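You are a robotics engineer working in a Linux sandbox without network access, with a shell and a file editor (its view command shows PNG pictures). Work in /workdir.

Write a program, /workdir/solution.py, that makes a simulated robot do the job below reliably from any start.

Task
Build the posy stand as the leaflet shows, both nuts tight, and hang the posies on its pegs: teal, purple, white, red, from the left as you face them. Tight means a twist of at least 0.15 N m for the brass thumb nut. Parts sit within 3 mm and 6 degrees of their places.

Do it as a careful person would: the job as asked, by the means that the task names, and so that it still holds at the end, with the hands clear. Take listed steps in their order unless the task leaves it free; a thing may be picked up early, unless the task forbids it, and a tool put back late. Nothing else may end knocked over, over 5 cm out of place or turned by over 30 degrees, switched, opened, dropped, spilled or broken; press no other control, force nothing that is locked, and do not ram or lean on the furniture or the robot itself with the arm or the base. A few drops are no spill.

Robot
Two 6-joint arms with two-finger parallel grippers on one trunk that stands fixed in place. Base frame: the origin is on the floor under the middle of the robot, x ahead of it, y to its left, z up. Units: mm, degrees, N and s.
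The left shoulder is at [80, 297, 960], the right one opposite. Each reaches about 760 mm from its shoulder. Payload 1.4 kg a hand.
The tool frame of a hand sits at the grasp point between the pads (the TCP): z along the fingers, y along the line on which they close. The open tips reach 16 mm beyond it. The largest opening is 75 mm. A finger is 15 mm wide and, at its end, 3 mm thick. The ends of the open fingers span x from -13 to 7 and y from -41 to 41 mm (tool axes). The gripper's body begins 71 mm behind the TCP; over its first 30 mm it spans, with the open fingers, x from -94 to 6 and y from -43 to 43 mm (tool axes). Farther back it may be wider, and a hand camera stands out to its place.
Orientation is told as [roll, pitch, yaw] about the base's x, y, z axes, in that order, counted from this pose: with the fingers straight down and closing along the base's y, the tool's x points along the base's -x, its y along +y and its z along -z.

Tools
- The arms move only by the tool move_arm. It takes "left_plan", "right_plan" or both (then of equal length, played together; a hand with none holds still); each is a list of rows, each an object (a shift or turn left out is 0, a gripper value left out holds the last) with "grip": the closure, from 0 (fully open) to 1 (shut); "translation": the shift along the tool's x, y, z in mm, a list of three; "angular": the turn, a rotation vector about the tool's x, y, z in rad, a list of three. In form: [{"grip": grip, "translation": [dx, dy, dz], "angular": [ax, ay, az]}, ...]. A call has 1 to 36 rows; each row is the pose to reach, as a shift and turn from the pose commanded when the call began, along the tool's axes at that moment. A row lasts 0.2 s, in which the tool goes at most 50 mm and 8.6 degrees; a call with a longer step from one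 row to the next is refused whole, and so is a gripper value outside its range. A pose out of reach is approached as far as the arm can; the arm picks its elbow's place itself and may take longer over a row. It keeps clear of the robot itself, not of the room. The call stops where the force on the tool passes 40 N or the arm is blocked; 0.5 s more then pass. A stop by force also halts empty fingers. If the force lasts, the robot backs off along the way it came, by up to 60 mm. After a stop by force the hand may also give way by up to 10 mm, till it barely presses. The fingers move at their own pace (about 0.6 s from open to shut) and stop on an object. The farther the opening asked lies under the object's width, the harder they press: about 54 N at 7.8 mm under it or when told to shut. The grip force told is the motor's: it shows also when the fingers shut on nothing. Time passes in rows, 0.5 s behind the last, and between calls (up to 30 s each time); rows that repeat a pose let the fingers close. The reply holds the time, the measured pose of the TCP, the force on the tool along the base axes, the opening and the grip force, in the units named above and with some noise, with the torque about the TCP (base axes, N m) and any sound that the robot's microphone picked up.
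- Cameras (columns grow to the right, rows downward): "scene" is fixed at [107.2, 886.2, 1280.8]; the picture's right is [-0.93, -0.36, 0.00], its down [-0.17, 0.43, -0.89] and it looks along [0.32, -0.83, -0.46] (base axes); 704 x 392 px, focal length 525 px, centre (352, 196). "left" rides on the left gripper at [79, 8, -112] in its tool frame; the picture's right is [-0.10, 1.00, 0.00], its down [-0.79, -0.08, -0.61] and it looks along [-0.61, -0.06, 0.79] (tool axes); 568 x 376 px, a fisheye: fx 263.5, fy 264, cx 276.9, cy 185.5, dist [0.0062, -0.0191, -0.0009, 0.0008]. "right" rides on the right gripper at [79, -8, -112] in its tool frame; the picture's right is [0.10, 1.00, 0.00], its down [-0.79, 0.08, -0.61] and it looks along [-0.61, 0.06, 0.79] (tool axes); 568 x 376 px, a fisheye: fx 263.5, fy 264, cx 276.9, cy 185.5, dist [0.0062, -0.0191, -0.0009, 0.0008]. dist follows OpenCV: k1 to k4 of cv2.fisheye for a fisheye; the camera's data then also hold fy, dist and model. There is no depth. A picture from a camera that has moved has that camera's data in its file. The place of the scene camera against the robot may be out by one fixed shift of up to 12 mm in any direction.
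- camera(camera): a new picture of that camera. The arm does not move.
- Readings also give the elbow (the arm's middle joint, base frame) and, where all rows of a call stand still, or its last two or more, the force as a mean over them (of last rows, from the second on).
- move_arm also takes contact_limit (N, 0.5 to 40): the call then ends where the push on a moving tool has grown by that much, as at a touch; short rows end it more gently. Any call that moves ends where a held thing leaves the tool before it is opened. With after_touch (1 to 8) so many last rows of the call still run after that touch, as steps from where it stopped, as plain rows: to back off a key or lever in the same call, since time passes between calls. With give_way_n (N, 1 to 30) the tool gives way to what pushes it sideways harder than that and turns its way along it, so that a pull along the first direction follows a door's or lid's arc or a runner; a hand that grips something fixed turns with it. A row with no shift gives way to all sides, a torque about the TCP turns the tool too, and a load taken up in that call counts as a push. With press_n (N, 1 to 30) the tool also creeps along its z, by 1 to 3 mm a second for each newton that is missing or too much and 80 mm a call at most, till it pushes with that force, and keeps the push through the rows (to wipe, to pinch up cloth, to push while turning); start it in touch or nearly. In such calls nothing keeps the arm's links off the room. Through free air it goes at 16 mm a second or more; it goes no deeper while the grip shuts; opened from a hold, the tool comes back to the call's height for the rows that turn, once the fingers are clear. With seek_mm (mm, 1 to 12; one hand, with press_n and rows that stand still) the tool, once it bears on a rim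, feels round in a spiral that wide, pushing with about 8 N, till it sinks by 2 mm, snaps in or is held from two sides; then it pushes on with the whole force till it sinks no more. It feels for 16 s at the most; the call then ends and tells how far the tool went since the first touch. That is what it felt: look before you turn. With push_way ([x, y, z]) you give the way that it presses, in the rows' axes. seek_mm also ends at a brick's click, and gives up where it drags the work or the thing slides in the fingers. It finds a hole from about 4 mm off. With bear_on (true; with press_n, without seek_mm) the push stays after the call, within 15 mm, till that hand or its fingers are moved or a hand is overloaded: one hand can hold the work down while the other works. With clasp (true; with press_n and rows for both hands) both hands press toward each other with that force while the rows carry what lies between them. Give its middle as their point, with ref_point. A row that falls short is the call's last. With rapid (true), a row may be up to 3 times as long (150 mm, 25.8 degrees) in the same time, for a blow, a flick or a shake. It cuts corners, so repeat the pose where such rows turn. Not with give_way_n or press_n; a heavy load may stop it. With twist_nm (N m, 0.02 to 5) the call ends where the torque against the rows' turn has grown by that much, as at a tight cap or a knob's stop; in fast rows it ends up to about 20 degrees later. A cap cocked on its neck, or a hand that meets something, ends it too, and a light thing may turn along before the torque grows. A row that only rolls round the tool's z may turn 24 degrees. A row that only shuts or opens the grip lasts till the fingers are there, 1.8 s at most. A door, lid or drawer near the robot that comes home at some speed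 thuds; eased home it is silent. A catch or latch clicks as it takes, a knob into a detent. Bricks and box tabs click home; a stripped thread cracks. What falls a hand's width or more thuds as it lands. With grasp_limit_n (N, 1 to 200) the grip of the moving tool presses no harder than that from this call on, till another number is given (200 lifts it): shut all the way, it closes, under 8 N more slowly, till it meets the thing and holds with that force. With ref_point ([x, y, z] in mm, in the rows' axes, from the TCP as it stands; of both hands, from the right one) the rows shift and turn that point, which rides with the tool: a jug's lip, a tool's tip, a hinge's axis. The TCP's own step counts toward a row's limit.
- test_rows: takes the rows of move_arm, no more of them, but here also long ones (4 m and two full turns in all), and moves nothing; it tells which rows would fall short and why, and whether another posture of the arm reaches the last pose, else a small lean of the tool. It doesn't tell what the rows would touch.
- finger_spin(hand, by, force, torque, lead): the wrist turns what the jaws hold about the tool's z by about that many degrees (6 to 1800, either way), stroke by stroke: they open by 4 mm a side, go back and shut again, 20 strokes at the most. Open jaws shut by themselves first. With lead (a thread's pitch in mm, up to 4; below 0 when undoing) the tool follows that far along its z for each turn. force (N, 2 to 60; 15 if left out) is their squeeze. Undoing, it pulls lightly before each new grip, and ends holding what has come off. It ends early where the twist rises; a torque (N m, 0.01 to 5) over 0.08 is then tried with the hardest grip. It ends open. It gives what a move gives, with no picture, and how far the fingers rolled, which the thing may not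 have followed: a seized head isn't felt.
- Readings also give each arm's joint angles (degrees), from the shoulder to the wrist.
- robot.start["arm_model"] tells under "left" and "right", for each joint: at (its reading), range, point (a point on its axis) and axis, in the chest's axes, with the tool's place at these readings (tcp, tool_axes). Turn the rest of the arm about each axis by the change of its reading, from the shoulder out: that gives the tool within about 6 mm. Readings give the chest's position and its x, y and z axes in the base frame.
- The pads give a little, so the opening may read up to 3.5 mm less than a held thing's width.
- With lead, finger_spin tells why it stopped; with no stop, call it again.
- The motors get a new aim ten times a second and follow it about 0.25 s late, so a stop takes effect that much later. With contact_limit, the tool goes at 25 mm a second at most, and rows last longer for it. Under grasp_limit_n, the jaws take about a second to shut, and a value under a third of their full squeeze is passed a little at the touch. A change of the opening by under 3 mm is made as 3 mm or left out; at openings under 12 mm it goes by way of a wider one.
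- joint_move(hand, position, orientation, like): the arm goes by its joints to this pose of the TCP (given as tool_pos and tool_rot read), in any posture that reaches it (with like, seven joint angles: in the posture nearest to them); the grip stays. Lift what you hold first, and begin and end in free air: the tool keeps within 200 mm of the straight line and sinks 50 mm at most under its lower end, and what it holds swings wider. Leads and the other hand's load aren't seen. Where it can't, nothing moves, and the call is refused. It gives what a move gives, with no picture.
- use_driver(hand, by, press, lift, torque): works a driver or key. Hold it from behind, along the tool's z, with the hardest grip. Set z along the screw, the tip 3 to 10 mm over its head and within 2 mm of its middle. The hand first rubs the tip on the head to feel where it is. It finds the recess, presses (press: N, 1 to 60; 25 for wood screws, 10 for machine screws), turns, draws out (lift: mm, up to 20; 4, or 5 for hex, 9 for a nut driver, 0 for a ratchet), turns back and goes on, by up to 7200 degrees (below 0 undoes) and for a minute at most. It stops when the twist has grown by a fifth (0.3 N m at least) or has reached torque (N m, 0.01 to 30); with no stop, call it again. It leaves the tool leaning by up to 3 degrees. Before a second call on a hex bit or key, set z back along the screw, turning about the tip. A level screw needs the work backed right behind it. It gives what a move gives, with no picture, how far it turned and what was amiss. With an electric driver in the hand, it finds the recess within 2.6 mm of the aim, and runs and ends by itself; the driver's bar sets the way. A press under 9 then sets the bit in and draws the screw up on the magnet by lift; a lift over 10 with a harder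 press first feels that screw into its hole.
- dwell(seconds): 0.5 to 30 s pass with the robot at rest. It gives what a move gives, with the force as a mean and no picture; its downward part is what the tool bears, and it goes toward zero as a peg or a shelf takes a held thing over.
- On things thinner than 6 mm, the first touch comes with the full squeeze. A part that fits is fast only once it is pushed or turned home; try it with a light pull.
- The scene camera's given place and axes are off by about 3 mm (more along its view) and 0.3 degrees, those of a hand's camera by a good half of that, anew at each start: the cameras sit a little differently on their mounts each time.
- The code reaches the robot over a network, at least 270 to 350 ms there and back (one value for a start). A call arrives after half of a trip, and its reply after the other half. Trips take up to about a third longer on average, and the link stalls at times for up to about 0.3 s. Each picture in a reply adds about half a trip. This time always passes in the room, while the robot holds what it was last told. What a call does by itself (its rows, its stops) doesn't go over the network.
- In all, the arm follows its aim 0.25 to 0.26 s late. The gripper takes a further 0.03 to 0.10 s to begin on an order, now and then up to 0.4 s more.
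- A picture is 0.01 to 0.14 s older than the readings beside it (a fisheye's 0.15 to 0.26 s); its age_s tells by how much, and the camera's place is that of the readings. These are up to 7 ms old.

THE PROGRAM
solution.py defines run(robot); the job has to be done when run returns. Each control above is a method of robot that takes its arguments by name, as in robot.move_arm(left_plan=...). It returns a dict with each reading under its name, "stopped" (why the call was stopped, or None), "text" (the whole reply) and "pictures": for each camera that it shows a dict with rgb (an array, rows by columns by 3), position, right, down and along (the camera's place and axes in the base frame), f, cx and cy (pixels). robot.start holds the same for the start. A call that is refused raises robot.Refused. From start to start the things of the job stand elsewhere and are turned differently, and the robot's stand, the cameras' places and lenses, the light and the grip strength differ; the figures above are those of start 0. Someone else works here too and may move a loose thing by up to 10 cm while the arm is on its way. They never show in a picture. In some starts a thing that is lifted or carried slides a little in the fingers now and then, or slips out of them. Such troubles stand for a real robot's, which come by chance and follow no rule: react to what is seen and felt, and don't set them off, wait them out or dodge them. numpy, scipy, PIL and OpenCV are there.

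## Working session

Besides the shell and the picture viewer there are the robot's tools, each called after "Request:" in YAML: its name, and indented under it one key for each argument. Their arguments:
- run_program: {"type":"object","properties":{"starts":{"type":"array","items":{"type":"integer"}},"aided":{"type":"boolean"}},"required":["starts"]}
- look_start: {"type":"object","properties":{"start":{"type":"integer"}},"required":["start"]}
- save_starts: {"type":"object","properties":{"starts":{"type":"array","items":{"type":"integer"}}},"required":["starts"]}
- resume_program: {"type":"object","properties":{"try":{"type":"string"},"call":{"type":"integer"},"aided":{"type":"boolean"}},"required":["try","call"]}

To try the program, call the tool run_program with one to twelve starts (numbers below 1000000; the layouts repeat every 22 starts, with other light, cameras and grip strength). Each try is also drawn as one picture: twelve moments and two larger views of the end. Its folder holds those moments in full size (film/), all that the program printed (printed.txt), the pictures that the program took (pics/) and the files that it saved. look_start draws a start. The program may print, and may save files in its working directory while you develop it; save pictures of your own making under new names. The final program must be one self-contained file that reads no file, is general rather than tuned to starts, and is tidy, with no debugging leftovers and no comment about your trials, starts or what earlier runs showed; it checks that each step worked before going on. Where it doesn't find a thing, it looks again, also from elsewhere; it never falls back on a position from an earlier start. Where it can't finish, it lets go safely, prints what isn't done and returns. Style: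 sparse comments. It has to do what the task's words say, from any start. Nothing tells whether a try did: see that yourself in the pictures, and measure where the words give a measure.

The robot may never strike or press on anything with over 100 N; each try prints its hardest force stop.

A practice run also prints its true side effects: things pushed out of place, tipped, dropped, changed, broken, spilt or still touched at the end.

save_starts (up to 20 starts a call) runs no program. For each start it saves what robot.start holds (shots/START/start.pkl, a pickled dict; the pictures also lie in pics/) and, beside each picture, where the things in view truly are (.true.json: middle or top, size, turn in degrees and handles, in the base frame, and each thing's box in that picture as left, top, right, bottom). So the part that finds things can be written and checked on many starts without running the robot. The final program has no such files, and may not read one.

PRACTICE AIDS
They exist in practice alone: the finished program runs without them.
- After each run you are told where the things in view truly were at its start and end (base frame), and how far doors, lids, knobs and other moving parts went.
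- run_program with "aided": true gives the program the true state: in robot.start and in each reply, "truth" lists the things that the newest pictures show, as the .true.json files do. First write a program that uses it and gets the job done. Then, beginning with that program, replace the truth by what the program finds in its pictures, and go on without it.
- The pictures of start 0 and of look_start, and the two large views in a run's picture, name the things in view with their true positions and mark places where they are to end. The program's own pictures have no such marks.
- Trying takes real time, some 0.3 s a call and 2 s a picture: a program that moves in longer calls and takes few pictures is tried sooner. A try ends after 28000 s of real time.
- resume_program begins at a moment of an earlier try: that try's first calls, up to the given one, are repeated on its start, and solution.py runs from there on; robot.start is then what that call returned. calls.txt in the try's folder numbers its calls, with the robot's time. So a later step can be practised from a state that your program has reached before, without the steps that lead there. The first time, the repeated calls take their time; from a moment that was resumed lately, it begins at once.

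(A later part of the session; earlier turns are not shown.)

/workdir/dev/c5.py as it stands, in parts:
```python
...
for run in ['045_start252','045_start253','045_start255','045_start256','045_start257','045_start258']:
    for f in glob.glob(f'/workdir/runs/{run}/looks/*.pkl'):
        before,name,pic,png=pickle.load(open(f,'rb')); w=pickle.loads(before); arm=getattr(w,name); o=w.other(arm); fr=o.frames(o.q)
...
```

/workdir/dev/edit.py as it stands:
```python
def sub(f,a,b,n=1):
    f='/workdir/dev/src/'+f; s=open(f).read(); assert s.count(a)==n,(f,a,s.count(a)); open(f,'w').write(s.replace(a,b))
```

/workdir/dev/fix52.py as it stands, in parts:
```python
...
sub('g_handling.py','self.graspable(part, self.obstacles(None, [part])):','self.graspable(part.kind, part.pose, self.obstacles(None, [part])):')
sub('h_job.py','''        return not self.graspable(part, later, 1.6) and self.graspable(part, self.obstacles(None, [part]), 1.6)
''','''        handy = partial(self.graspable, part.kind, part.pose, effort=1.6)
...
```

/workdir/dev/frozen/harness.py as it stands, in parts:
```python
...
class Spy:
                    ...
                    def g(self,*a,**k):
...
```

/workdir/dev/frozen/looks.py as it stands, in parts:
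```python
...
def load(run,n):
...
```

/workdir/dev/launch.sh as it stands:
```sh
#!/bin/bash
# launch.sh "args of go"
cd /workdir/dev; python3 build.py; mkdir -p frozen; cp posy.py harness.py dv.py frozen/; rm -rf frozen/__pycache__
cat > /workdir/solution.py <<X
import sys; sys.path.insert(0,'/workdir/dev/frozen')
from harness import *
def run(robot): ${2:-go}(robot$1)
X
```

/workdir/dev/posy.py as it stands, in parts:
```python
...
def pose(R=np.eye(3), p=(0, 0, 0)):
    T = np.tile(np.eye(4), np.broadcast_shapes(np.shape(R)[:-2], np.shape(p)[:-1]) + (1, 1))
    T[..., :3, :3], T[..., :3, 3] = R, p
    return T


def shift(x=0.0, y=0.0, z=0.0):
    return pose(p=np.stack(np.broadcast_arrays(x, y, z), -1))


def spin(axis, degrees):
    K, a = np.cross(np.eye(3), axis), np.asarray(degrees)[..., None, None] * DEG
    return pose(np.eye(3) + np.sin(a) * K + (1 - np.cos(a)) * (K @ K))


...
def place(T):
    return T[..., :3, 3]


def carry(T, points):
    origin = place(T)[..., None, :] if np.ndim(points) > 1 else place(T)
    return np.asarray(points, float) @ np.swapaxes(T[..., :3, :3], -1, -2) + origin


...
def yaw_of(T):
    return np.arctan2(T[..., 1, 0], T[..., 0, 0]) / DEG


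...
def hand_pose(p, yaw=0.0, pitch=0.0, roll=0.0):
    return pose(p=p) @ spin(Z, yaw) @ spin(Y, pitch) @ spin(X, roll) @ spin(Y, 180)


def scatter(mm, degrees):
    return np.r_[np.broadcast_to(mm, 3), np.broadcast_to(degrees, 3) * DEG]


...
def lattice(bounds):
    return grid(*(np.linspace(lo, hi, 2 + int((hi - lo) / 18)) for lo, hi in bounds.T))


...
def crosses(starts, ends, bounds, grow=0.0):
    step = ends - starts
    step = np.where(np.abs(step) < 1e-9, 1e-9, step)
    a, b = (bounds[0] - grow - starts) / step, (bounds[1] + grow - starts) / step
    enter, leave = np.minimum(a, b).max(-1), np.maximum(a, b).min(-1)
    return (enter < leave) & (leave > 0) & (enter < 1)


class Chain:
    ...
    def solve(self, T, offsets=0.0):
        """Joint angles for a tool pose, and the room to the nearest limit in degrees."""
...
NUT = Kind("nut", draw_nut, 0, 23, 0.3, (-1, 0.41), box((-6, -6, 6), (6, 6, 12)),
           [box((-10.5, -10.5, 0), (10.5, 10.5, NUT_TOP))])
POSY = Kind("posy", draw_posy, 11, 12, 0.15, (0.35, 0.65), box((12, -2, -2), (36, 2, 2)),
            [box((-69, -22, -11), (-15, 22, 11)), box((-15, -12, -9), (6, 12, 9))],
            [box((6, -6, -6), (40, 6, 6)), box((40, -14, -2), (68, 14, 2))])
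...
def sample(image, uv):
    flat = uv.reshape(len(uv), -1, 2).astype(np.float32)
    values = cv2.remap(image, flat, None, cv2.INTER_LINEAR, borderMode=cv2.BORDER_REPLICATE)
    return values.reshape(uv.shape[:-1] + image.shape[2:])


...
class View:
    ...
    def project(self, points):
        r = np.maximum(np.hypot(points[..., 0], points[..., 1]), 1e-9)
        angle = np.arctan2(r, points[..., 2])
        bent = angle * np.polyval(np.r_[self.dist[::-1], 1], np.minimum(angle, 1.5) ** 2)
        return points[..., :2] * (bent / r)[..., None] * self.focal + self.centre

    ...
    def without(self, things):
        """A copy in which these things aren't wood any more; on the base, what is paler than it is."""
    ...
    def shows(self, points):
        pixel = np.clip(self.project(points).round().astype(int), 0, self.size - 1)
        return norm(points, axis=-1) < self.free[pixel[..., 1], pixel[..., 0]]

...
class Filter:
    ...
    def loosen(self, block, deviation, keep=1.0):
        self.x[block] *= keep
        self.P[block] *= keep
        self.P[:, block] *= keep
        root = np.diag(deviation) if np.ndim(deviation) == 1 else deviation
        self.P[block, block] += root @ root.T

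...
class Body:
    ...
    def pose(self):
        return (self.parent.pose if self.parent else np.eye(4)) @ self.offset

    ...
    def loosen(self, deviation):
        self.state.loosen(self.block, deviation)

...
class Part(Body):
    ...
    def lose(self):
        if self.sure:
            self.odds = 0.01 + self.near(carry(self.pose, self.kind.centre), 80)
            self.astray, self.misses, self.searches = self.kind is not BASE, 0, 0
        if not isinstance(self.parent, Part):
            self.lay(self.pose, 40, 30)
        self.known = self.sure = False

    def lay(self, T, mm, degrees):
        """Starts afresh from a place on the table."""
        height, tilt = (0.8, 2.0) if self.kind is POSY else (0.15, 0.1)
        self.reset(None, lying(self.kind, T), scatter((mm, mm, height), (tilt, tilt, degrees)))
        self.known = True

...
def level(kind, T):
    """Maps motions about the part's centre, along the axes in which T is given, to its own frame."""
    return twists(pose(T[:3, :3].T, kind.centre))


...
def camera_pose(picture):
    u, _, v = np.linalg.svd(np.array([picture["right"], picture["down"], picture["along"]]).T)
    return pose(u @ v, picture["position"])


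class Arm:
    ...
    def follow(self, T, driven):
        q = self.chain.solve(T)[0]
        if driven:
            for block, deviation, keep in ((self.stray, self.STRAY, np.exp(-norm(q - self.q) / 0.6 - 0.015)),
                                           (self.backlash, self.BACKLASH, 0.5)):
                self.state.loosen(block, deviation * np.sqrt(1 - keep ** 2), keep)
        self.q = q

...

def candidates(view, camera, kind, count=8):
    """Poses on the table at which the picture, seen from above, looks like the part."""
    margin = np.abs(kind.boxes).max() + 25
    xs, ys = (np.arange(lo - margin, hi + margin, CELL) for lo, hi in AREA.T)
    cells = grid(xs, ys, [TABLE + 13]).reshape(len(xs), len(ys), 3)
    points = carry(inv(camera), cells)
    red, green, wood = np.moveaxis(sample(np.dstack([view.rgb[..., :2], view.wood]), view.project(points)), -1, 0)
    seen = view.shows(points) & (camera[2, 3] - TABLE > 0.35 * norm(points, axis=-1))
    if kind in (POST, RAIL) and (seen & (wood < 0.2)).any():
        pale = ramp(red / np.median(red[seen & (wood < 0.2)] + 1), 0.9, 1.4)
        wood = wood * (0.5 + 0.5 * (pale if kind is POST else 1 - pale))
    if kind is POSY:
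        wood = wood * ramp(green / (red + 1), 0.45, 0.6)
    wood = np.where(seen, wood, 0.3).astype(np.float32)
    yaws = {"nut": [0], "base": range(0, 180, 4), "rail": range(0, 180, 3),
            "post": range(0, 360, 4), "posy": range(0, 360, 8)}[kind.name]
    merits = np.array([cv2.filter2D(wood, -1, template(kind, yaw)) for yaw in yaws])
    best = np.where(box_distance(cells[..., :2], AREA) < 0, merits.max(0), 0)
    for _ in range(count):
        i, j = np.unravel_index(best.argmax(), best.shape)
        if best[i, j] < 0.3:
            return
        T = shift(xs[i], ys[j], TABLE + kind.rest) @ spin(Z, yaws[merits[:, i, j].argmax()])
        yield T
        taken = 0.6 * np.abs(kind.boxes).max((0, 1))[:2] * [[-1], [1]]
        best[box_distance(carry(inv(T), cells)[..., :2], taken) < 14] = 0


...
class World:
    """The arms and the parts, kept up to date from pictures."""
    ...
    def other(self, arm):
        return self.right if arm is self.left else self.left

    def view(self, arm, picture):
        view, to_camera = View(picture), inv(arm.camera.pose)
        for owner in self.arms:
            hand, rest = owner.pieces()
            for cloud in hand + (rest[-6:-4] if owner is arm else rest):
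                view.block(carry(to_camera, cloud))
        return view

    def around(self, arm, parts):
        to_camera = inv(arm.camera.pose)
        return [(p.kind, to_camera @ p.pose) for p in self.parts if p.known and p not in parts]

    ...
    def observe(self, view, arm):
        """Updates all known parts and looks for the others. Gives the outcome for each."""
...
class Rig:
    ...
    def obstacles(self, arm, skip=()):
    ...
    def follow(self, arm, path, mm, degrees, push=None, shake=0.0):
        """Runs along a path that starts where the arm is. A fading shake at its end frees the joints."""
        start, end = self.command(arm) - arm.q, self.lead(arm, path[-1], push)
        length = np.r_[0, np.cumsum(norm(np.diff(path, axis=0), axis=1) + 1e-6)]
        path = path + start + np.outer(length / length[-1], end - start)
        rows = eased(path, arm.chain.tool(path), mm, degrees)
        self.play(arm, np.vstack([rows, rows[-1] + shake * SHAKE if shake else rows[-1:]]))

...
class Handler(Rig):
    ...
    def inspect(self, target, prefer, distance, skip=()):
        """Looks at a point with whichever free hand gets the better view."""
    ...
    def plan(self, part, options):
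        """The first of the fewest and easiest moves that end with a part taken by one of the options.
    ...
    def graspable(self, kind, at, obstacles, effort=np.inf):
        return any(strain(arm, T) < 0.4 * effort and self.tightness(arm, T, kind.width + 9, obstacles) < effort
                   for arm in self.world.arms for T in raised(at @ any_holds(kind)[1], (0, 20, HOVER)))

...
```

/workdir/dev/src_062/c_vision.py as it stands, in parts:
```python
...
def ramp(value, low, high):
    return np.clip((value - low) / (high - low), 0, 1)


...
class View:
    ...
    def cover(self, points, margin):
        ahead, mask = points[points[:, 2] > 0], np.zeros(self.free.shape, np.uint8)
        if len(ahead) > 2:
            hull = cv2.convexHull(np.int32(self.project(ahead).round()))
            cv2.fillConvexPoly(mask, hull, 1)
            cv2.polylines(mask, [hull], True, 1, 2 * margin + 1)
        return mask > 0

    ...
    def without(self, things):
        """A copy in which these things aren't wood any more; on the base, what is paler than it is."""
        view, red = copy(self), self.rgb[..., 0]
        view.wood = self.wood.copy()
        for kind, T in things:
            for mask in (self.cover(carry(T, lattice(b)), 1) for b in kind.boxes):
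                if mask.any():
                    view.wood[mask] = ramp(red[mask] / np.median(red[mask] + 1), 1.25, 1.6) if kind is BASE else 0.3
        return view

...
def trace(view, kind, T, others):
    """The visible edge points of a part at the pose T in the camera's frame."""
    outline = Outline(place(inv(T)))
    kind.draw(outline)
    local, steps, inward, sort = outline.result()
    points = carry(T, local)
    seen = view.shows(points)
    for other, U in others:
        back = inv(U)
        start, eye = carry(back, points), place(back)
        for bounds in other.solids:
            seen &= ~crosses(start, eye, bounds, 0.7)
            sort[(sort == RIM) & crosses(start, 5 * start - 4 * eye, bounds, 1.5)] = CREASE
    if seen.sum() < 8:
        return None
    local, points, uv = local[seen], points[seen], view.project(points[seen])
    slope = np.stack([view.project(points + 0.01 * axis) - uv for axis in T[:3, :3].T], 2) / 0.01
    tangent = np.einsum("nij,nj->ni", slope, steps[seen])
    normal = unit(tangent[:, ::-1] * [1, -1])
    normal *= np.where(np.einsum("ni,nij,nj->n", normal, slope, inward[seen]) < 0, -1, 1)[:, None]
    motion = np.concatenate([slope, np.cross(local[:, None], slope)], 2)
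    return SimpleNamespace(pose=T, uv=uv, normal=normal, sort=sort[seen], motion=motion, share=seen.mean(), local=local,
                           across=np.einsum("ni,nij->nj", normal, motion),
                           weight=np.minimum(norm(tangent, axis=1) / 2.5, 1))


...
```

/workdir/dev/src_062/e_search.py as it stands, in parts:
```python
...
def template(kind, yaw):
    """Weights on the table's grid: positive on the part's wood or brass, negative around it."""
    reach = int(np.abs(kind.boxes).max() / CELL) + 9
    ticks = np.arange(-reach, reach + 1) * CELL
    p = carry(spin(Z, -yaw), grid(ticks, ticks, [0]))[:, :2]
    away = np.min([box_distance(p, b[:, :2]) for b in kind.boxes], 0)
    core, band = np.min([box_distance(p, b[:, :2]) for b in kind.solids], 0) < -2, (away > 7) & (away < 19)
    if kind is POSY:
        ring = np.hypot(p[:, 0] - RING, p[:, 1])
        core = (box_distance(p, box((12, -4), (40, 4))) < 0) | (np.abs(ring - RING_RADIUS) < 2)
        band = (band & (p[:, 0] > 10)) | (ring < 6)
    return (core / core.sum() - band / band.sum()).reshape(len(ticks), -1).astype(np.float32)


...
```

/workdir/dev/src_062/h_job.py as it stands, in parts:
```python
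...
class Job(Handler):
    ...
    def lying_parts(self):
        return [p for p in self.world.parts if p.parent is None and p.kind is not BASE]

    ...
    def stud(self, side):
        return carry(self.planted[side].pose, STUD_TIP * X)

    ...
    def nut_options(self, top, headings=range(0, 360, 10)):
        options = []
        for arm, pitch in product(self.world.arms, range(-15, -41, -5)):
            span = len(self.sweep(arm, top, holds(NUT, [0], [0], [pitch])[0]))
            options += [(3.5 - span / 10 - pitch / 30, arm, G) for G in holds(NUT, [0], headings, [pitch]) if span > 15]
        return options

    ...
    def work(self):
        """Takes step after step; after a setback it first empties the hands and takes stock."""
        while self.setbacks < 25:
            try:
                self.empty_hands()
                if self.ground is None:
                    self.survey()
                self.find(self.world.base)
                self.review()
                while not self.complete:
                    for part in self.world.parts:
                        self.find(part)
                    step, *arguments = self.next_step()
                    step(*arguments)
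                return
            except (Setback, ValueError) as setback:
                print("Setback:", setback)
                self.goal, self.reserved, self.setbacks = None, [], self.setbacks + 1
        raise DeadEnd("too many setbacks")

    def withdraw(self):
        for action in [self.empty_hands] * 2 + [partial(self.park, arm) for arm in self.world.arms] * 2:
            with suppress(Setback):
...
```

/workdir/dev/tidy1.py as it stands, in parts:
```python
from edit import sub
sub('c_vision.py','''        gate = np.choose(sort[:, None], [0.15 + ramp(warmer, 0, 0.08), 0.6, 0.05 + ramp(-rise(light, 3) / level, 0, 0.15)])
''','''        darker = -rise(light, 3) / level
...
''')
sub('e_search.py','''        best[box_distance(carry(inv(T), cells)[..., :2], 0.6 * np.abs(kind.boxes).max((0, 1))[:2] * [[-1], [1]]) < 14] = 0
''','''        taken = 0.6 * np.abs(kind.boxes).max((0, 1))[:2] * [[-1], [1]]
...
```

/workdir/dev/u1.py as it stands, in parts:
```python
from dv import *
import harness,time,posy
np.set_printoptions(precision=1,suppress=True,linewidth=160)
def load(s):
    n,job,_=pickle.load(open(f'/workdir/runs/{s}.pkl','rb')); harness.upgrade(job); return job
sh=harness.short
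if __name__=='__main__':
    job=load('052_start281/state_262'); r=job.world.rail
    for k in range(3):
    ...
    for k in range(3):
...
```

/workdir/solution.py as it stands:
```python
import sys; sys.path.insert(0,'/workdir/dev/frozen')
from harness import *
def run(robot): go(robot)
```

```bash
cd /workdir/dev; export OMP_NUM_THREADS=1 OPENBLAS_NUM_THREADS=1; ls /workdir/runs/065_start329/state_* | tr '\n' ' '; cat looks.py | head -60; cat > off.py <<'X'
"""replay the pictures of an unaided try on a world from a logged try of the same start"""
from u1 import *
import glob,sys
def picture(f):
    j=json.load(open(f[:-4]+'.json')); j['rgb']=cv2.imread(f)[:,:,::-1].copy(); return j
def setup(job,f):
    w=job.world; arm=w.left if 'left' in f else w.right; pic=picture(f)
    T=camera_pose(pic)@inv(arm.camera.local); arm.follow(T,True); arm.opening=0
    o=w.other(arm); o.q=o.chain.solve(hand_pose((270,390*o.side,1010),20*o.side,-10))[0]
    return arm,pic
X
cat > o1.py <<'X'
from off import *
job=load('065_start329/'+sorted((f.split('/')[-1][:-4] for f in glob.glob('/workdir/runs/065_start329/state_*')),key=lambda s:int(s[6:]))[6]); w=job.world
for p in w.parts: print(p.name,p.known,p.sure,p.parent and p.parent.name,sh(p.pose))
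w.parts=[w.base,w.posies[2],w.posies[1],w.nuts[0]]; w.base.known=True; w.base.lay(shift(466,65,0)@spin(Z,-91),10,3)
white=w.posies[2]; nut=w.nuts[0]; nut.parent=None; nut.sure=True; nut.lose()
rec=posy.World.recognise
def rec2(self,view,camera,kind,T,astray,around):
    b,worth,lead=rec(self,view,camera,kind,T,astray,around)
    if b and kind is NUT: print('      cand',place(T).round(),'->',carry(camera@b.pose,kind.centre).round(),'up %.2f'%(camera@b.pose)[2,2],'worth %.2f lead %.2f match %.2f weak %.2f firm %.2f share %.2f w %.0f'%(worth,lead,b.match,b.weakest,b.firm,b.share,b.weight.sum()))
    return b,worth,lead
posy.World.recognise=rec2
for f in sorted(glob.glob('/workdir/runs/064_start329/pics/*.png'))[-41:]:
    arm,pic=setup(job,f); view=w.view(arm,pic); seen=w.observe(view,arm)
    print(f[-13:],{p.name:s for p,s in seen.items()},'nut',nut.known,nut.sure,'white',sh(white.pose))
X
python3 o1.py 2>&1 | cut -c1-190 | head -150
```

```text
/workdir/runs/065_start329/state_108.pkl /workdir/runs/065_start329/state_151.pkl /workdir/runs/065_start329/state_190.pkl /workdir/runs/065_start329/state_229.pkl /workdir/runs/065_start329/state_257.pkl /workdir/runs/065_start329/state_35.pkl /workdir/runs/065_start329/state_413.pkl /workdir/runs/065_start329/state_436.pkl /workdir/runs/065_start329/state_460.pkl /workdir/runs/065_start329/state_54.pkl /workdir/runs/065_start329/state_605.pkl /workdir/runs/065_start329/state_654.pkl /workdir/runs/065_start329/state_680.pkl /workdir/runs/065_start329/state_706.pkl /workdir/runs/065_start329/state_757.pkl # python3 looks.py RUN "n1 n2:part:zoom ..." cols
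from dv import *
import sys
from sheet import sheet
def load(run,n):
    before,name,pic,png=pickle.load(open(f'/workdir/runs/{run}/looks/{n}.pkl','rb')); pic['rgb']=cv2.imdecode(png,1)
    w=pickle.loads(before); arm=getattr(w,name)
    for a in w.arms:
        if not hasattr(a,'backlash'): a.backlash=a.state.add(a.BACKLASH)
    for p in w.parts:
        for k,v in dict(astray=False,misses=0,sure=p.known,searches=0,seen_from=None,lay_as=np.eye(4)).items(): vars(p).setdefault(k,v)
        p.odds=np.pad(p.odds,(0,len(p.PLACES)-len(p.odds)),constant_values=0.01)
    return w,arm,pic
if __name__=='__main__':
    ims=[]
    for a in sys.argv[2].split():
        n,*z=a.split(':'); w,arm,pic=load(sys.argv[1],n); v=w.view(arm,pic); seen=w.observe(v,arm)
        if z:
            x,y,sc=map(int,z[:3]); im=overlay(w,arm,v,pic['rgb'],sc) if len(z)<4 else cv2.resize(pic['rgb'][:,:,::-1],None,fx=sc,fy=sc,interpolation=cv2.INTER_CUBIC)
            im=np.pad(im,((400,400),(500,500),(0,0)))[y*sc+400-282:y*sc+400+282,x*sc+500-426:x*sc+500+426].copy()
        else: im=overlay(w,arm,v,pic['rgb'],1.5)
        cv2.putText(im,n+arm.name[0],(5,20),0,0.7,(0,255,255),2); ims.append(im)
    sheet(ims,int(sys.argv[3]) if len(sys.argv)>3 else 2,'/workdir/view/a.png')
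base True True None [467.2  70.5 740.  180.    0.1 101.4]
rail True True base [466.8  70.  941.1 179.6   0.  101.4]
post True True base [ 440.6  203.   746.5 -108.1   89.4  -96.9]
post True True base [ 493.9  -61.8  746.6  -67.4   89.7 -146.2]
teal True True None [ 569.4 -216.5  751.1  179.7    1.   168.9]
purple True True None [ 365.3 -212.   750.9  179.7    1.1 -163.9]
white True True None [ 309.7  -60.1  751.3  179.8    0.8 -161.6]
red True True None [ 502.6 -131.1  751.4  179.8    0.6  179.6]
nut True True post [ 494.7  -61.2  968.5 -179.5    0.7  101.2]
nut True True None [247.1 189.8 740.  180.    0.  172.4]
      cand [540. 195. 740.] -> [531. 198. 736.] up -1.00 worth 0.00 lead 0.54 match 0.82 weak 0.86 firm 0.89 share 0.13 w 4
      cand [594. 369. 740.] -> [591. 372. 752.] up 1.00 worth 0.00 lead -0.13 match 0.35 weak 0.40 firm 0.53 share 0.63 w 13
      cand [543. 147. 740.] -> [544. 146. 751.] up 0.00 worth 0.00 lead -0.07 match 0.00 weak 0.07 firm 0.27 share 0.57 w 13
      cand [585. 348. 740.] -> [582. 350. 748.] up 1.00 worth 0.00 lead -0.19 match 0.48 weak 0.53 firm 0.62 share 0.53 w 12
      cand [606. 390. 740.] -> [606. 394. 746.] up -1.00 worth 0.00 lead -0.12 match 0.31 weak 0.36 firm 0.51 share 0.83 w 18
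      cand [540. 174. 740.] -> [538. 171. 745.] up 0.07 worth 0.00 lead 0.01 match 0.12 weak 0.18 firm 0.36 share 0.59 w 14
      cand [654. 465. 740.] -> [655. 461. 748.] up 0.03 worth 0.00 lead -0.05 match 0.36 weak 0.40 firm 0.71 share 1.00 w 14
      cand [702.   9. 740.] -> [703.   6. 746.] up 1.00 worth 0.00 lead -0.11 match 0.25 weak 0.31 firm 0.45 share 0.46 w 12
627_right.png {'base': None, 'white': None, 'purple': None} nut False False white [ 309.7  -60.1  751.3  179.8    0.8 -161.6]
      cand [222.  -0. 740.] -> [217.   3. 750.] up 0.02 worth 0.00 lead -0.28 match 0.00 weak 0.02 firm 0.06 share 1.00 w 49
      cand [546. 183. 740.] -> [530. 184. 772.] up 0.32 worth 0.13 lead 0.02 match 0.31 weak 0.33 firm 0.19 share 0.97 w 45
      cand [201.  75. 740.] -> [198.  75. 756.] up 0.05 worth 0.10 lead 0.02 match 0.47 weak 0.48 firm 0.46 share 1.00 w 35
      cand [ 510. -135.  740.] -> [ 495. -112.  767.] up 0.08 worth 0.42 lead 0.09 match 0.53 weak 0.55 firm 0.46 share 0.81 w 28
      cand [579. 180. 740.] -> [575. 183. 760.] up 0.13 worth 0.21 lead 0.09 match 0.39 weak 0.41 firm 0.26 share 0.67 w 30
      cand [582. -45. 740.] -> [572. -44. 768.] up 0.06 worth -0.41 lead 0.10 match 0.79 weak 0.80 firm 0.79 share 1.00 w 34
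      cand [609. -84. 740.] -> [ 624. -100.  733.] up -0.39 worth -0.30 lead 0.11 match 0.92 weak 0.92 firm 0.92 share 1.00 w 29
      cand [ 489. -129.  740.] -> [478. -87. 776.] up 0.20 worth 0.35 lead -0.25 match 0.46 weak 0.47 firm 0.30 share 1.00 w 37
      cand [600. 177. 740.] -> [604. 179. 750.] up 0.20 worth 0.37 lead 0.22 match 0.56 weak 0.58 firm 0.40 share 0.62 w 25
/631_left.png {'base': False, 'white': True, 'purple': None} nut False False white [ 309.7  -60.1  751.3  179.9    0.8 -161.6]
/634_left.png {'base': False, 'white': None, 'purple': None} nut False False white [ 309.7  -60.1  751.3  179.9    0.8 -161.6]
      cand [222.  -0. 740.] -> [221.  -1. 749.] up 1.00 worth 0.00 lead 0.00 match 0.00 weak 0.03 firm 0.09 share 1.00 w 43
      cand [159. 189. 740.] -> [158. 194. 747.] up 0.12 worth 0.15 lead 0.06 match 0.59 weak 0.60 firm 0.52 share 1.00 w 47
      cand [195. 198. 740.] -> [194. 197. 757.] up 0.06 worth 0.23 lead -0.01 match 0.63 weak 0.64 firm 0.47 share 1.00 w 34
      cand [456. 210. 740.] -> [455. 208. 746.] up 0.01 worth 0.03 lead 0.01 match 0.42 weak 0.43 firm 0.43 share 1.00 w 48
      cand [450. 165. 740.] -> [436. 164. 768.] up 0.24 worth -0.06 lead 0.01 match 0.30 weak 0.31 firm 0.19 share 1.00 w 46
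      cand [195.  60. 740.] -> [192.  56. 753.] up 0.16 worth 0.08 lead -0.01 match 0.43 weak 0.44 firm 0.39 share 1.00 w 44
      cand [447. 141. 740.] -> [430. 144. 778.] up -0.27 worth -0.09 lead 0.03 match 0.29 weak 0.31 firm 0.15 share 1.00 w 40
      cand [453. 186. 740.] -> [450. 212. 758.] up 0.08 worth 0.11 lead 0.14 match 0.48 weak 0.50 firm 0.50 share 1.00 w 26
      cand [516. 213. 740.] -> [501. 204. 771.] up -0.04 worth 0.22 lead -0.01 match 0.41 weak 0.43 firm 0.42 share 1.00 w 38
/637_left.png {'base': True, 'white': None, 'purple': None} nut False False white [ 309.8  -60.   751.3  179.9    0.8 -161.5]
      cand [ 582. -117.  740.] -> [ 585. -124.  747.] up -0.11 worth 0.38 lead -0.06 match 0.50 weak 0.52 firm 0.58 share 0.90 w 20
      cand [690. 270. 740.] -> [684. 270. 754.] up 0.09 worth 0.28 lead 0.05 match 0.50 weak 0.52 firm 0.50 share 0.80 w 23
      cand [603. -78. 740.] -> [596. -73. 748.] up -0.21 worth -0.43 lead 0.02 match 0.74 weak 0.75 firm 0.77 share 1.00 w 32
      cand [666. 261. 740.] -> [657. 259. 755.] up 0.01 worth 0.33 lead 0.00 match 0.47 weak 0.49 firm 0.42 share 0.90 w 28
      cand [573. -45. 740.] -> [575. -53. 751.] up -0.99 worth -0.41 lead -0.01 match 0.74 weak 0.74 firm 0.71 share 1.00 w 37
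      cand [711. 276. 740.] -> [712. 281. 749.] up 0.07 worth 0.22 lead 0.04 match 0.45 weak 0.49 firm 0.53 share 0.71 w 20
      cand [192. -42. 740.] -> [194. -42. 753.] up -0.18 worth 0.14 lead -0.02 match 0.48 weak 0.50 firm 0.32 share 0.84 w 30
      cand [645. 255. 740.] -> [638. 248. 754.] up -0.09 worth 0.39 lead 0.05 match 0.53 weak 0.55 firm 0.39 share 1.00 w 30
/641_left.png {'base': False, 'white': False, 'purple': True} nut False False white [ 309.8  -60.   751.3  179.9    0.8 -161.5]
      cand [ 597. -216.  740.] -> [ 594. -217.  746.] up 0.03 worth 0.31 lead -0.11 match 0.53 weak 0.55 firm 0.68 share 1.00 w 27
      cand [ 582. -123.  740.] -> [ 590. -132.  749.] up 0.04 worth 0.51 lead -0.17 match 0.59 weak 0.61 firm 0.66 share 1.00 w 31
      cand [198.  81. 740.] -> [192.  79. 753.] up -0.09 worth 0.15 lead 0.00 match 0.48 weak 0.49 firm 0.46 share 1.00 w 43
      cand [597. -78. 740.] -> [594. -79. 746.] up 0.13 worth -0.29 lead 0.03 match 0.91 weak 0.91 firm 0.91 share 1.00 w 28
      cand [579. -39. 740.] -> [587. -35. 764.] up -0.98 worth -0.35 lead 0.09 match 0.82 weak 0.82 firm 0.80 share 1.00 w 37
      cand [201. 234. 740.] -> [197. 240. 752.] up 0.04 worth 0.00 lead 0.05 match 0.44 weak 0.45 firm 0.38 share 1.00 w 45
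      cand [579. 138. 740.] -> [579. 139. 757.] up 0.15 worth 0.23 lead 0.05 match 0.37 weak 0.40 firm 0.32 share 0.66 w 27
      cand [543. 156. 740.] -> [526. 159. 779.] up -0.06 worth 0.14 lead 0.06 match 0.30 weak 0.33 firm 0.14 share 1.00 w 27
/644_left.png {'base': True, 'white': None, 'purple': None} nut False False white [ 309.8  -60.   751.3  179.9    0.8 -161.5]
      cand [222.  -0. 740.] -> [213.  14. 760.] up -0.05 worth 0.00 lead -0.14 match 0.00 weak 0.04 firm 0.13 share 1.00 w 36
      cand [198. 162. 740.] -> [197. 152. 747.] up -0.24 worth 0.22 lead 0.10 match 0.58 weak 0.59 firm 0.51 share 1.00 w 33
      cand [453. 210. 740.] -> [421. 218. 796.] up -0.04 worth 0.27 lead 0.03 match 0.58 weak 0.60 firm 0.42 share 0.67 w 36
      cand [189. 141. 740.] -> [200. 155. 754.] up -0.25 worth 0.16 lead -0.01 match 0.51 weak 0.52 firm 0.43 share 1.00 w 34
      cand [699. 519. 740.] -> [698. 523. 754.] up 0.01 worth 0.52 lead -0.05 match 0.62 weak 0.64 firm 0.72 share 0.70 w 22
      cand [534. 201. 740.] -> [485. 215. 783.] up -0.96 worth 0.33 lead 0.14 match 0.66 weak 0.67 firm 0.55 share 1.00 w 47
      cand [195.  -9. 740.] -> [194.  -0. 749.] up -0.22 worth 0.27 lead 0.10 match 0.62 weak 0.63 firm 0.61 share 1.00 w 26
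      cand [153.  -9. 740.] -> [150.  -5. 749.] up -0.97 worth 0.04 lead 0.01 match 0.43 weak 0.45 firm 0.45 share 1.00 w 36
      cand [474. 207. 740.] -> [426. 217. 792.] up 0.21 worth 0.18 lead 0.02 match 0.51 weak 0.52 firm 0.34 share 0.79 w 39
/647_left.png {'base': True, 'white': None, 'purple': None} nut False False white [ 309.8  -60.   751.3  179.8    0.8 -161.5]
651_right.png {'base': None, 'white': False, 'purple': None} nut False False white [ 309.8  -60.   751.3  179.8    0.8 -161.5]
      cand [222.  -0. 740.] -> [195.  10. 757.] up 1.00 worth 0.03 lead 0.23 match 0.26 weak 0.28 firm 0.30 share 1.00 w 35
      cand [201. 165. 740.] -> [200. 156. 753.] up -0.25 worth 0.13 lead 0.02 match 0.49 weak 0.51 firm 0.31 share 1.00 w 31
      cand [192. 144. 740.] -> [191. 138. 745.] up -0.10 worth 0.17 lead 0.03 match 0.53 weak 0.54 firm 0.49 share 1.00 w 45
      cand [195.  15. 740.] -> [188.   7. 739.] up 0.34 worth 0.17 lead 0.07 match 0.56 weak 0.57 firm 0.56 share 1.00 w 31
      cand [192. 123. 740.] -> [191. 137. 742.] up 0.18 worth 0.19 lead 0.01 match 0.55 weak 0.57 firm 0.55 share 1.00 w 44
      cand [429.  48. 740.] -> [426.  55. 752.] up -0.40 worth 0.27 lead -0.12 match 0.34 weak 0.37 firm 0.39 share 0.79 w 19
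      cand [198.  36. 740.] -> [190.  15. 744.] up -0.01 worth 0.19 lead 0.09 match 0.58 weak 0.60 firm 0.56 share 1.00 w 38
      cand [153.  24. 740.] -> [155.  50. 765.] up -0.92 worth 0.12 lead 0.03 match 0.54 weak 0.56 firm 0.61 share 0.84 w 30
      cand [513. 216. 740.] -> [516. 203. 749.] up 1.00 worth 0.00 lead -0.00 match 0.96 weak 0.97 firm 0.96 share 0.20 w 7
/655_left.png {'base': True, 'white': True, 'purple': None} nut False False white [ 309.8  -60.   751.3  179.8    0.7 -161.5]
/658_left.png {'base': False, 'white': False, 'purple': None} nut False False white [ 309.8  -60.   751.3  179.8    0.7 -161.5]
      cand [195. 264. 740.] -> [191. 266. 740.] up -0.00 worth 0.28 lead 0.05 match 0.66 weak 0.67 firm 0.42 share 1.00 w 35
      cand [174. 264. 740.] -> [167. 263. 741.] up 0.06 worth 0.35 lead 0.27 match 0.79 weak 0.80 firm 0.41 share 1.00 w 35
      cand [159.  18. 740.] -> [161.   5. 750.] up 0.01 worth 0.20 lead 0.06 match 0.57 weak 0.59 firm 0.56 share 0.67 w 22
      cand [747.  84. 740.] -> [744.  86. 753.] up 0.01 worth 0.02 lead 0.06 match 0.44 weak 0.47 firm 0.65 share 0.78 w 18
      cand [555. 165. 740.] -> [552. 173. 760.] up 0.04 worth 0.18 lead 0.02 match 0.34 weak 0.36 firm 0.42 share 1.00 w 32
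      cand [159.  39. 740.] -> [161.  24. 762.] up 0.22 worth 0.19 lead 0.10 match 0.56 weak 0.58 firm 0.55 share 0.70 w 19
      cand [576. -39. 740.] -> [573. -49. 762.] up -0.21 worth 0.00 lead -0.24 match 0.55 weak 0.58 firm 0.64 share 1.00 w 16
      cand [171. 141. 740.] -> [171. 136. 749.] up -0.21 worth 0.15 lead 0.07 match 0.51 weak 0.52 firm 0.41 share 1.00 w 41
/661_left.png {'base': True, 'white': None, 'purple': None} nut False False white [ 309.8  -60.   751.3  179.8    0.7 -161.5]
      cand [222.  -0. 740.] -> [223.  -0. 749.] up 1.00 worth 0.00 lead 0.00 match 0.00 weak 0.03 firm 0.05 share 0.88 w 28
      cand [ 582. -117.  740.] -> [ 632. -143.  727.] up 0.43 worth 0.37 lead -0.04 match 0.42 weak 0.44 firm 0.53 share 1.00 w 35
      cand [600. -75. 740.] -> [604. -77. 742.] up 0.06 worth -0.31 lead -0.01 match 0.86 weak 0.86 firm 0.83 share 1.00 w 35
      cand [261. -39. 740.] -> [262. -47. 747.] up 0.07 worth 0.77 lead -0.23 match 0.77 weak 0.78 firm 0.70 share 0.82 w 27
      cand [573. -48. 740.] -> [559. -54. 774.] up -0.14 worth -0.37 lead 0.05 match 0.79 weak 0.79 firm 0.68 share 1.00 w 46
      cand [501. -93. 740.] -> [502. -93. 758.] up 0.07 worth 0.47 lead 0.08 match 0.58 weak 0.59 firm 0.32 share 1.00 w 30
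      cand [ 189. -210.  740.] -> [ 180. -219.  738.] up -0.97 worth 0.16 lead 0.07 match 0.52 weak 0.53 firm 0.55 share 1.00 w 43
      cand [195. -21. 740.] -> [189. -20. 754.] up -0.18 worth 0.11 lead 0.03 match 0.46 weak 0.47 firm 0.36 share 1.00 w 36
      cand [ 516. -129.  740.] -> [478. -97. 798.] up 0.21 worth 0.27 lead -0.01 match 0.37 weak 0.38 firm 0.14 share 1.00 w 46
/665_left.png {'base': None, 'white': False, 'purple': True} nut False False white [ 309.8  -60.   751.3  179.8    0.7 -161.5]
      cand [504. 180. 740.] -> [503. 177. 745.] up -0.03 worth 0.56 lead 0.09 match 0.63 weak 0.65 firm 0.37 share 1.00 w 25
      cand [690.  45. 740.] -> [690.  43. 753.] up 0.09 worth 0.32 lead 0.05 match 0.48 weak 0.51 firm 0.57 share 0.69 w 19
      cand [528. 165. 740.] -> [493. 187. 768.] up 0.12 worth 0.43 lead 0.02 match 0.50 weak 0.52 firm 0.23 share 1.00 w 39
      cand [669.  57. 740.] -> [661.  63. 751.] up 0.07 worth 0.21 lead -0.01 match 0.31 weak 0.34 firm 0.40 share 1.00 w 30
      cand [543. 147. 740.] -> [538. 155. 745.] up 0.15 worth 0.44 lead 0.04 match 0.51 weak 0.52 firm 0.29 share 1.00 w 35
      cand [651.  72. 740.] -> [648.  74. 755.] up 0.14 worth 0.26 lead -0.00 match 0.32 weak 0.35 firm 0.38 share 1.00 w 31
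      cand [543. 117. 740.] -> [523. 139. 782.] up 0.04 worth 0.20 lead 0.03 match 0.34 weak 0.36 firm 0.16 share 1.00 w 42
      cand [711.  36. 740.] -> [714.  29. 741.] up -0.10 worth 0.23 lead -0.11 match 0.46 weak 0.49 firm 0.56 share 0.88 w 25
/669_left.png {'base': True, 'white': None, 'purple': None} nut False False white [ 309.8  -60.   751.3  179.8    0.7 -161.5]
      cand [222.  -0. 740.] -> [220.  -2. 750.] up 0.02 worth 0.00 lead 0.00 match 0.00 weak 0.05 firm 0.20 share 0.53 w 21
      cand [198. 273. 740.] -> [193. 278. 755.] up -0.13 worth 0.20 lead 0.00 match 0.57 weak 0.59 firm 0.53 share 1.00 w 49
      cand [171. 282. 740.] -> [175. 283. 743.] up -0.00 worth 0.37 lead 0.08 match 0.75 weak 0.76 firm 0.41 share 1.00 w 35
      cand [195. 165. 740.] -> [190. 154. 746.] up -0.23 worth 0.10 lead 0.01 match 0.45 weak 0.46 firm 0.35 share 1.00 w 41
      cand [192.  78. 740.] -> [188.  77. 748.] up 1.00 worth 0.12 lead 0.06 match 0.47 weak 0.49 firm 0.41 share 0.75 w 32
      cand [ 438. -126.  740.] -> [424. -89. 767.] up 0.94 worth 0.29 lead -0.07 match 0.65 weak 0.67 firm 0.68 share 1.00 w 26
      cand [426.  15. 740.] -> [431.  17. 748.] up -1.00 worth 0.37 lead 0.01 match 0.38 weak 0.41 firm 0.47 share 0.75 w 29
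      cand [444. -15. 740.] -> [406.  34. 774.] up -0.99 worth 0.26 lead -0.13 match 0.27 weak 0.29 firm 0.36 share 0.98 w 40
      cand [168. 156. 740.] -> [169. 147. 751.] up 0.05 worth 0.19 lead -0.01 match 0.54 weak 0.55 firm 0.43 share 1.00 w 42
/672_left.png {'base': None, 'white': True, 'purple': True} nut False False white [ 309.8  -60.   751.3  179.8    0.7 -161.5]
      cand [222.  -0. 740.] -> [187.   0. 734.] up -0.16 worth 0.11 lead 0.18 match 0.45 weak 0.46 firm 0.35 share 1.00 w 43
      cand [ 582. -117.  740.] -> [ 619. -145.  735.] up -0.37 worth 0.41 lead -0.17 match 0.41 weak 0.43 firm 0.49 share 1.00 w 33
      cand [198. 114. 740.] -> [192. 115. 746.] up -0.00 worth -0.10 lead 0.01 match 0.40 weak 0.42 firm 0.31 share 1.00 w 56
      cand [195.   9. 740.] -> [193.   9. 756.] up -0.12 worth 0.11 lead 0.01 match 0.44 weak 0.46 firm 0.42 share 1.00 w 41
      cand [600. -78. 740.] -> [603. -78. 743.] up -0.18 worth -0.29 lead -0.01 match 0.85 weak 0.86 firm 0.85 share 1.00 w 31
      cand [576. -45. 740.] -> [571. -58. 765.] up 0.20 worth -0.36 lead 0.03 match 0.83 weak 0.83 firm 0.78 share 1.00 w 37
      cand [606. -48. 740.] -> [588. -46. 757.] up 0.16 worth -0.24 lead 0.04 match 0.92 weak 0.92 firm 0.88 share 1.00 w 43
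      cand [ 504. -132.  740.] -> [ 480. -105.  782.] up 0.19 worth 0.30 lead 0.04 match 0.45 weak 0.47 firm 0.22 share 1.00 w 44
      cand [153. 117. 740.] -> [141. 114. 746.] up 0.24 worth 0.07 lead 0.05 match 0.52 weak 0.53 firm 0.45 share 1.00 w 51
/675_left.png {'base': True, 'white': False, 'purple': True} nut False False white [ 309.8  -60.1  751.3  179.8    0.7 -161.5]
680_right.png {'base': False, 'white': None, 'purple': None} nut False False white [ 309.8  -60.1  751.3  179.8    0.7 -161.5]
      cand [ 588. -120.  740.] -> [ 607. -108.  739.] up 0.22 worth 0.31 lead -0.10 match 0.38 weak 0.40 firm 0.41 share 1.00 w 42
      cand [ 600. -225.  740.] -> [ 593. -223.  760.] up 0.37 worth 0.61 lead 0.21 match 0.72 weak 0.73 firm 0.71 share 1.00 w 32
      cand [ 585. -141.  740.] -> [ 583. -149.  755.] up 0.10 worth 0.32 lead -0.29 match 0.32 weak 0.34 firm 0.34 share 1.00 w 38
      cand [ 522. -300.  740.] -> [ 521. -301.  744.] up -0.18 worth 0.10 lead 0.04 match 0.50 weak 0.52 firm 0.45 share 1.00 w 45
      cand [ 576. -162.  740.] -> [ 586. -155.  750.] up 0.35 worth 0.55 lead -0.11 match 0.63 weak 0.64 firm 0.46 share 1.00 w 46
      cand [594. -69. 740.] -> [590. -61. 755.] up 1.00 worth 0.00 lead 0.00 match 1.00 weak 1.00 firm 1.00 share 0.24 w 11
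      cand [ 519. -369.  740.] -> [ 515. -372.  749.] up -0.03 worth 0.31 lead 0.15 match 0.72 weak 0.73 firm 0.69 share 0.67 w 27
      cand [ 429. -297.  740.] -> [ 425. -294.  748.] up 0.02 worth 0.02 lead -0.02 match 0.34 weak 0.36 firm 0.22 share 1.00 w 36
683_right.png {'base': None, 'white': None, 'purple': None} nut False False white [ 309.8  -60.1  751.3  179.8    0.7 -161.5]
      cand [198. 369. 740.] -> [194. 361. 734.] up -0.96 worth 0.51 lead -0.12 match 0.55 weak 0.56 firm 0.51 share 1.00 w 32
      cand [177. 369. 740.] -> [188. 359. 720.] up 0.40 worth 0.37 lead -0.28 match 0.37 weak 0.39 firm 0.33 share 1.00 w 51
      cand [510. 171. 740.] -> [490. 186. 775.] up -0.07 worth 0.38 lead 0.05 match 0.48 weak 0.50 firm 0.38 share 1.00 w 33
      cand [531. 153. 740.] -> [516. 163. 756.] up 0.00 worth 0.37 lead 0.04 match 0.45 weak 0.48 firm 0.36 share 1.00 w 20
      cand [588.  66. 740.] -> [584.  75. 749.] up -0.07 worth 0.10 lead 0.01 match 0.36 weak 0.40 firm 0.42 share 0.90 w 24
      cand [198. 246. 740.] -> [195. 239. 753.] up -0.23 worth 0.03 lead -0.27 match 0.71 weak 0.73 firm 0.59 share 0.38 w 20
      cand [552. 132. 740.] -> [517. 166. 777.] up -0.01 worth 0.43 lead 0.01 match 0.49 weak 0.52 firm 0.31 share 1.00 w 20
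      cand [552. 108. 740.] -> [530. 127. 771.] up -0.09 worth 0.29 lead 0.02 match 0.44 weak 0.46 firm 0.36 share 1.00 w 34
/687_left.png {'base': True, 'white': None, 'purple': None} nut False False white [ 309.8  -60.1  751.3  179.8    0.7 -161.5]
      cand [222.  -0. 740.] -> [215. -11. 760.] up 0.05 worth 0.02 lead 0.01 match 0.02 weak 0.05 firm 0.20 share 1.00 w 33
      cand [ 483. -351.  740.] -> [ 477. -351.  749.] up -0.06 worth 0.43 lead 0.05 match 0.58 weak 0.59 firm 0.35 share 1.00 w 25
      cand [ 459. -357.  740.] -> [ 463. -357.  752.] up -0.02 worth 0.41 lead 0.00 match 0.51 weak 0.53 firm 0.27 share 1.00 w 26
```

```bash
cd /workdir/dev; export OMP_NUM_THREADS=1 OPENBLAS_NUM_THREADS=1; cp -r src src_064; cat > e1.py <<'X'
from edit import sub
sub('c_vision.py','''            for mask in (self.cover(carry(T, lattice(b)), 1) for b in kind.boxes):
''','''            woody = kind.boxes[2:] if kind is POSY else kind.boxes
            for mask in (self.cover(carry(T, lattice(b)), 1) for b in woody):
''')
sub('c_vision.py','seen &= ~crosses(start, eye, bounds, 0.7)','seen &= ~crosses(start, eye, bounds, -4 if other is POSY and kind is NUT else 0.7)')
sub('e_search.py','''    if kind is POSY:
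        wood = wood * ramp(green / (red + 1), 0.45, 0.6)
''','''    if kind in (POSY, NUT):
        wood = wood * ramp(green / (red + 1) - 0.1 * (kind is NUT), 0.45, 0.6)
''')
X
python3 e1.py; python3 build.py; cat > o1.py <<'X'
from off import *
job=load('065_start329/state_436'); w=job.world
for p in (w.rail,*w.posts): pass
w.parts=[p for p in w.parts if p is not w.nuts[0] and p is not w.nuts[1]]+[w.nuts[0]]; w.base.lay(shift(466,60,0)@spin(Z,-91),10,3); w.posies[3].lay(shift(589,-96,0)@spin(Z,-94),8,4)
white=w.posies[2]; nut=w.nuts[0]; nut.parent=None; nut.sure=True; nut.lose()
if len(sys.argv)>1: white.loosen(level(POSY,white.pose)*scatter((4,4,0),(0,0,4)))
rec=posy.World.recognise; got=[]
def rec2(self,view,camera,kind,T,astray,around):
    b,worth,lead=rec(self,view,camera,kind,T,astray,around)
    if b and kind is NUT and norm(place(T)[:2]-(264,-46))<25: got.append('up %.2f worth %.2f lead %.2f share %.2f'%((camera@b.pose)[2,2],worth,lead,b.share))
    return b,worth,lead
posy.World.recognise=rec2
for f in sorted(glob.glob('/workdir/runs/064_start329/pics/*.png'))[-41:]:
    if int(f.split('/')[-1][:3]) not in (631,637,641,647,655,658,665,691,703,706,718,722,725,729): continue
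    arm,pic=setup(job,f); view=w.view(arm,pic); got.clear()
    for p in w.parts[:1]: p.loosen(scatter((1,1,0),(0,0,.3)))
    seen=w.observe(view,arm)
    print(f[-13:-4],seen.get(white),seen.get(nut),nut.known,nut.sure,place(white.pose).round(),round(yaw_of(white.pose)),got[:1])
    if nut.sure: nut.lose(); nut.local=shift(222,0,740)
X
python3 o1.py; echo; python3 o1.py 1
```

```text
/631_left True None False False [309. -59. 751.] 18 ['up 0.08 worth 0.69 lead -0.31 share 0.80']
/637_left None None True False [309. -59. 751.] 18 ['up 0.09 worth 0.79 lead -0.21 share 0.92']
/641_left True True True False [309. -60. 751.] 18 ['up 0.99 worth 0.83 lead 0.24 share 0.83']
/647_left None True True False [309. -60. 751.] 18 ['up 0.06 worth 0.83 lead -0.17 share 1.00']
/655_left True True True False [309. -60. 751.] 18 ['up 0.99 worth 0.76 lead 0.01 share 0.76']
/658_left True None False False [309. -60. 751.] 18 ['up 1.00 worth 0.75 lead 0.00 share 0.75']
/665_left True None False False [309. -60. 751.] 19 ['up -0.98 worth 0.75 lead -0.00 share 0.75']
691_right True None False False [309. -60. 751.] 19 ['up -0.99 worth 0.59 lead -0.18 share 0.59']
/703_left False None True False [309. -60. 751.] 19 ['up 1.00 worth 0.81 lead 0.00 share 0.81']
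/706_left False True True True [308. -61. 751.] 18 ['up 1.00 worth 0.85 lead 0.33 share 0.85']
/718_left True None True False [308. -60. 751.] 19 ['up 1.00 worth 0.81 lead 0.19 share 0.81']
722_right True None True False [308. -60. 751.] 19 ['up -0.01 worth 0.56 lead -0.09 share 0.56']
725_right True None True False [308. -60. 751.] 19 ['up 0.00 worth 0.44 lead -0.20 share 0.44']
729_right True None True False [308. -61. 751.] 19 ['up 0.04 worth 0.58 lead -0.07 share 0.64']

/631_left True None True False [305. -59. 751.] 19 ['up 0.21 worth 0.75 lead -0.25 share 0.76']
/637_left None True True False [305. -59. 751.] 19 ['up 0.09 worth 0.78 lead -0.22 share 0.92']
/641_left True None True False [308. -65. 751.] 26 ['up 0.99 worth 0.96 lead 0.23 share 1.00']
/647_left None True True True [308. -65. 751.] 26 ['up 1.00 worth 0.92 lead 0.13 share 0.92']
/655_left True None True False [308. -64. 751.] 26 ['up 1.00 worth 0.88 lead 0.24 share 0.88']
/658_left True True True False [307. -64. 751.] 25 ['up 1.00 worth 1.00 lead 0.01 share 1.00']
/665_left True True True False [307. -65. 751.] 26 ['up -0.98 worth 0.99 lead 0.00 share 1.00']
691_right True True True False [307. -65. 751.] 26 ['up -1.00 worth 0.72 lead -0.14 share 0.84']
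/703_left True True True False [307. -65. 751.] 26 ['up 0.99 worth 1.00 lead 0.01 share 1.00']
/706_left True True True True [307. -65. 751.] 26 ['up 1.00 worth 0.91 lead 0.19 share 1.00']
/718_left True None True False [307. -65. 751.] 26 ['up 1.00 worth 0.99 lead 0.15 share 1.00']
722_right True True True True [307. -65. 751.] 26 ['up 1.00 worth 0.83 lead 0.18 share 0.83']
725_right True None True False [307. -65. 751.] 25 ['up 1.00 worth 0.80 lead 0.19 share 0.80']
729_right True True True False [307. -65. 751.] 25 ['up 1.00 worth 0.75 lead 0.11 share 0.75']
```

```bash
cd /workdir/dev; export OMP_NUM_THREADS=1 OPENBLAS_NUM_THREADS=1; cat > e1.py <<'X'
from edit import sub
sub('h_job.py','''                self.goal, self.reserved, self.setbacks = None, [], self.setbacks + 1
''','''                self.goal, self.reserved, self.setbacks = None, [], self.setbacks + 1
                # Whatever fell may have nudged a posy.
                for posy in set(self.lying_parts()) & set(self.world.posies):
                    posy.loosen(level(POSY, posy.pose) * scatter((3, 3, 0), (0, 0, 3.5)))
''')
X
python3 e1.py; python3 build.py; cat >> o1.py <<'X'
nut.lay(shift(263,-47,0),1,1); nut.sure=True
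job.world.nuts=[nut]; job.started={}
print(job.graspable(NUT,nut.pose,job.obstacles(None,[nut])))
t=time.time(); arm,G,T=job.plan(nut,job.nut_options(job.stud(1))); print(arm.name,sh(nut.pose@G),T is not None and sh(T),time.time()-t)
X
python3 o1.py 1 | tail -2; ls *.py | tr '\n' ' '; grep -n "def \|^#" s1.py 2>/dev/null | head
```

```text
True
right [260.  -41.8 760.6   0.  -20.  -60. ] False 3.122621774673462
bA.py bAc.py bB.py bBc.py bBd.py bBe.py ba0.py ba1.py ba2.py bench.py build.py c1.py c2.py c3.py c4.py c5.py c6.py cam.py dv.py e1.py e2.py edit.py fake.py final_064.py fit0.py fit1.py fix52.py g1.py g2.py g3.py geo.py h1.py h2.py harness.py ins.py kin.py kin2.py kin3.py kin4.py lay.py lk.py looks.py m1.py m2.py m3.py m4.py m5.py m6.py m7.py m8.py o1.py off.py p1.py posy.py q1.py q2.py q3.py q4.py r1.py r2.py rb.py rl.py s1.py sa.py sheet.py st.py t1.py t10.py t11.py t12.py t13.py t2.py t3.py t4.py t5.py t6.py t7.py t8.py t9.py tb.py tidy1.py top.py tr.py u1.py u2.py u3.py u4.py u5.py u6.py w1.py 
```

```bash
cd /workdir/dev; export OMP_NUM_THREADS=1 OPENBLAS_NUM_THREADS=1; cat > o2.py <<'X'
from u1 import *
import glob,looks,os,inspect,sys
src=inspect.getsource(posy.candidates).replace('kind in (POSY, NUT)','kind is POSY'); ns=dict(vars(posy)); exec(src,ns); old=ns['candidates']
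tot=np.zeros(5); G=[]
for run in sorted(glob.glob('/workdir/runs/0[56][267]_start*')):
    if not os.path.exists(run+'/looks'): continue
    run=run.split('/')[-1]; ns_=sorted(int(f.split('/')[-1][:-4]) for f in glob.glob(f'/workdir/runs/{run}/looks/*.pkl'))
    if len(ns_)<20 or ns_[0]>10: continue
    c=np.zeros(5); g=[]
    for n in ns_[:12]:
        w,arm,pic=looks.load(run,n); view=w.view(arm,pic); w.observe(view,arm) if not any(p.known for p in w.nuts) else 0
        cam=arm.camera.pose; v=view.without(w.around(arm,w.nuts))
        A,B=([place(T) for T in f(v,cam,NUT)] for f in (old,posy.candidates))
        for nut in w.nuts:
            p=carry(inv(cam),carry(nut.pose,NUT.centre))
            if nut.known and view.shows(p[None])[0] and norm(p)<430:
                a,b=(any(norm((q-place(nut.pose))[:2])<22 for q in L) for L in (A,B)); c+=(1,a,b,len(A),len(B))
                if a:
                    r,gr,bl=np.median(sample(view.rgb,view.project(carry(inv(cam)@nut.pose,NUT.core)[None]))[0],0); g.append(gr/(r+1))
    tot+=c
    if c[2]<c[1] or (g and min(g)<0.72): print(run,c,np.round([min(g),np.median(g)],2).tolist())
print(tot)
X
timeout 560 python3 o2.py
```

```text
056_start292 [ 8.  8.  8. 62. 49.] [0.7099999785423279, 0.8500000238418579]
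057_start303 [ 14.  14.  14. 112. 106.] [0.699999988079071, 0.8700000047683716]
[ 410.  401.  401. 3266. 3172.]
```

```bash
cd /workdir/dev; ./launch.sh ",most=5" drops; cat /workdir/solution.py
```

```text
import sys; sys.path.insert(0,'/workdir/dev/frozen')
from harness import *
def run(robot): drops(robot,most=5)
```

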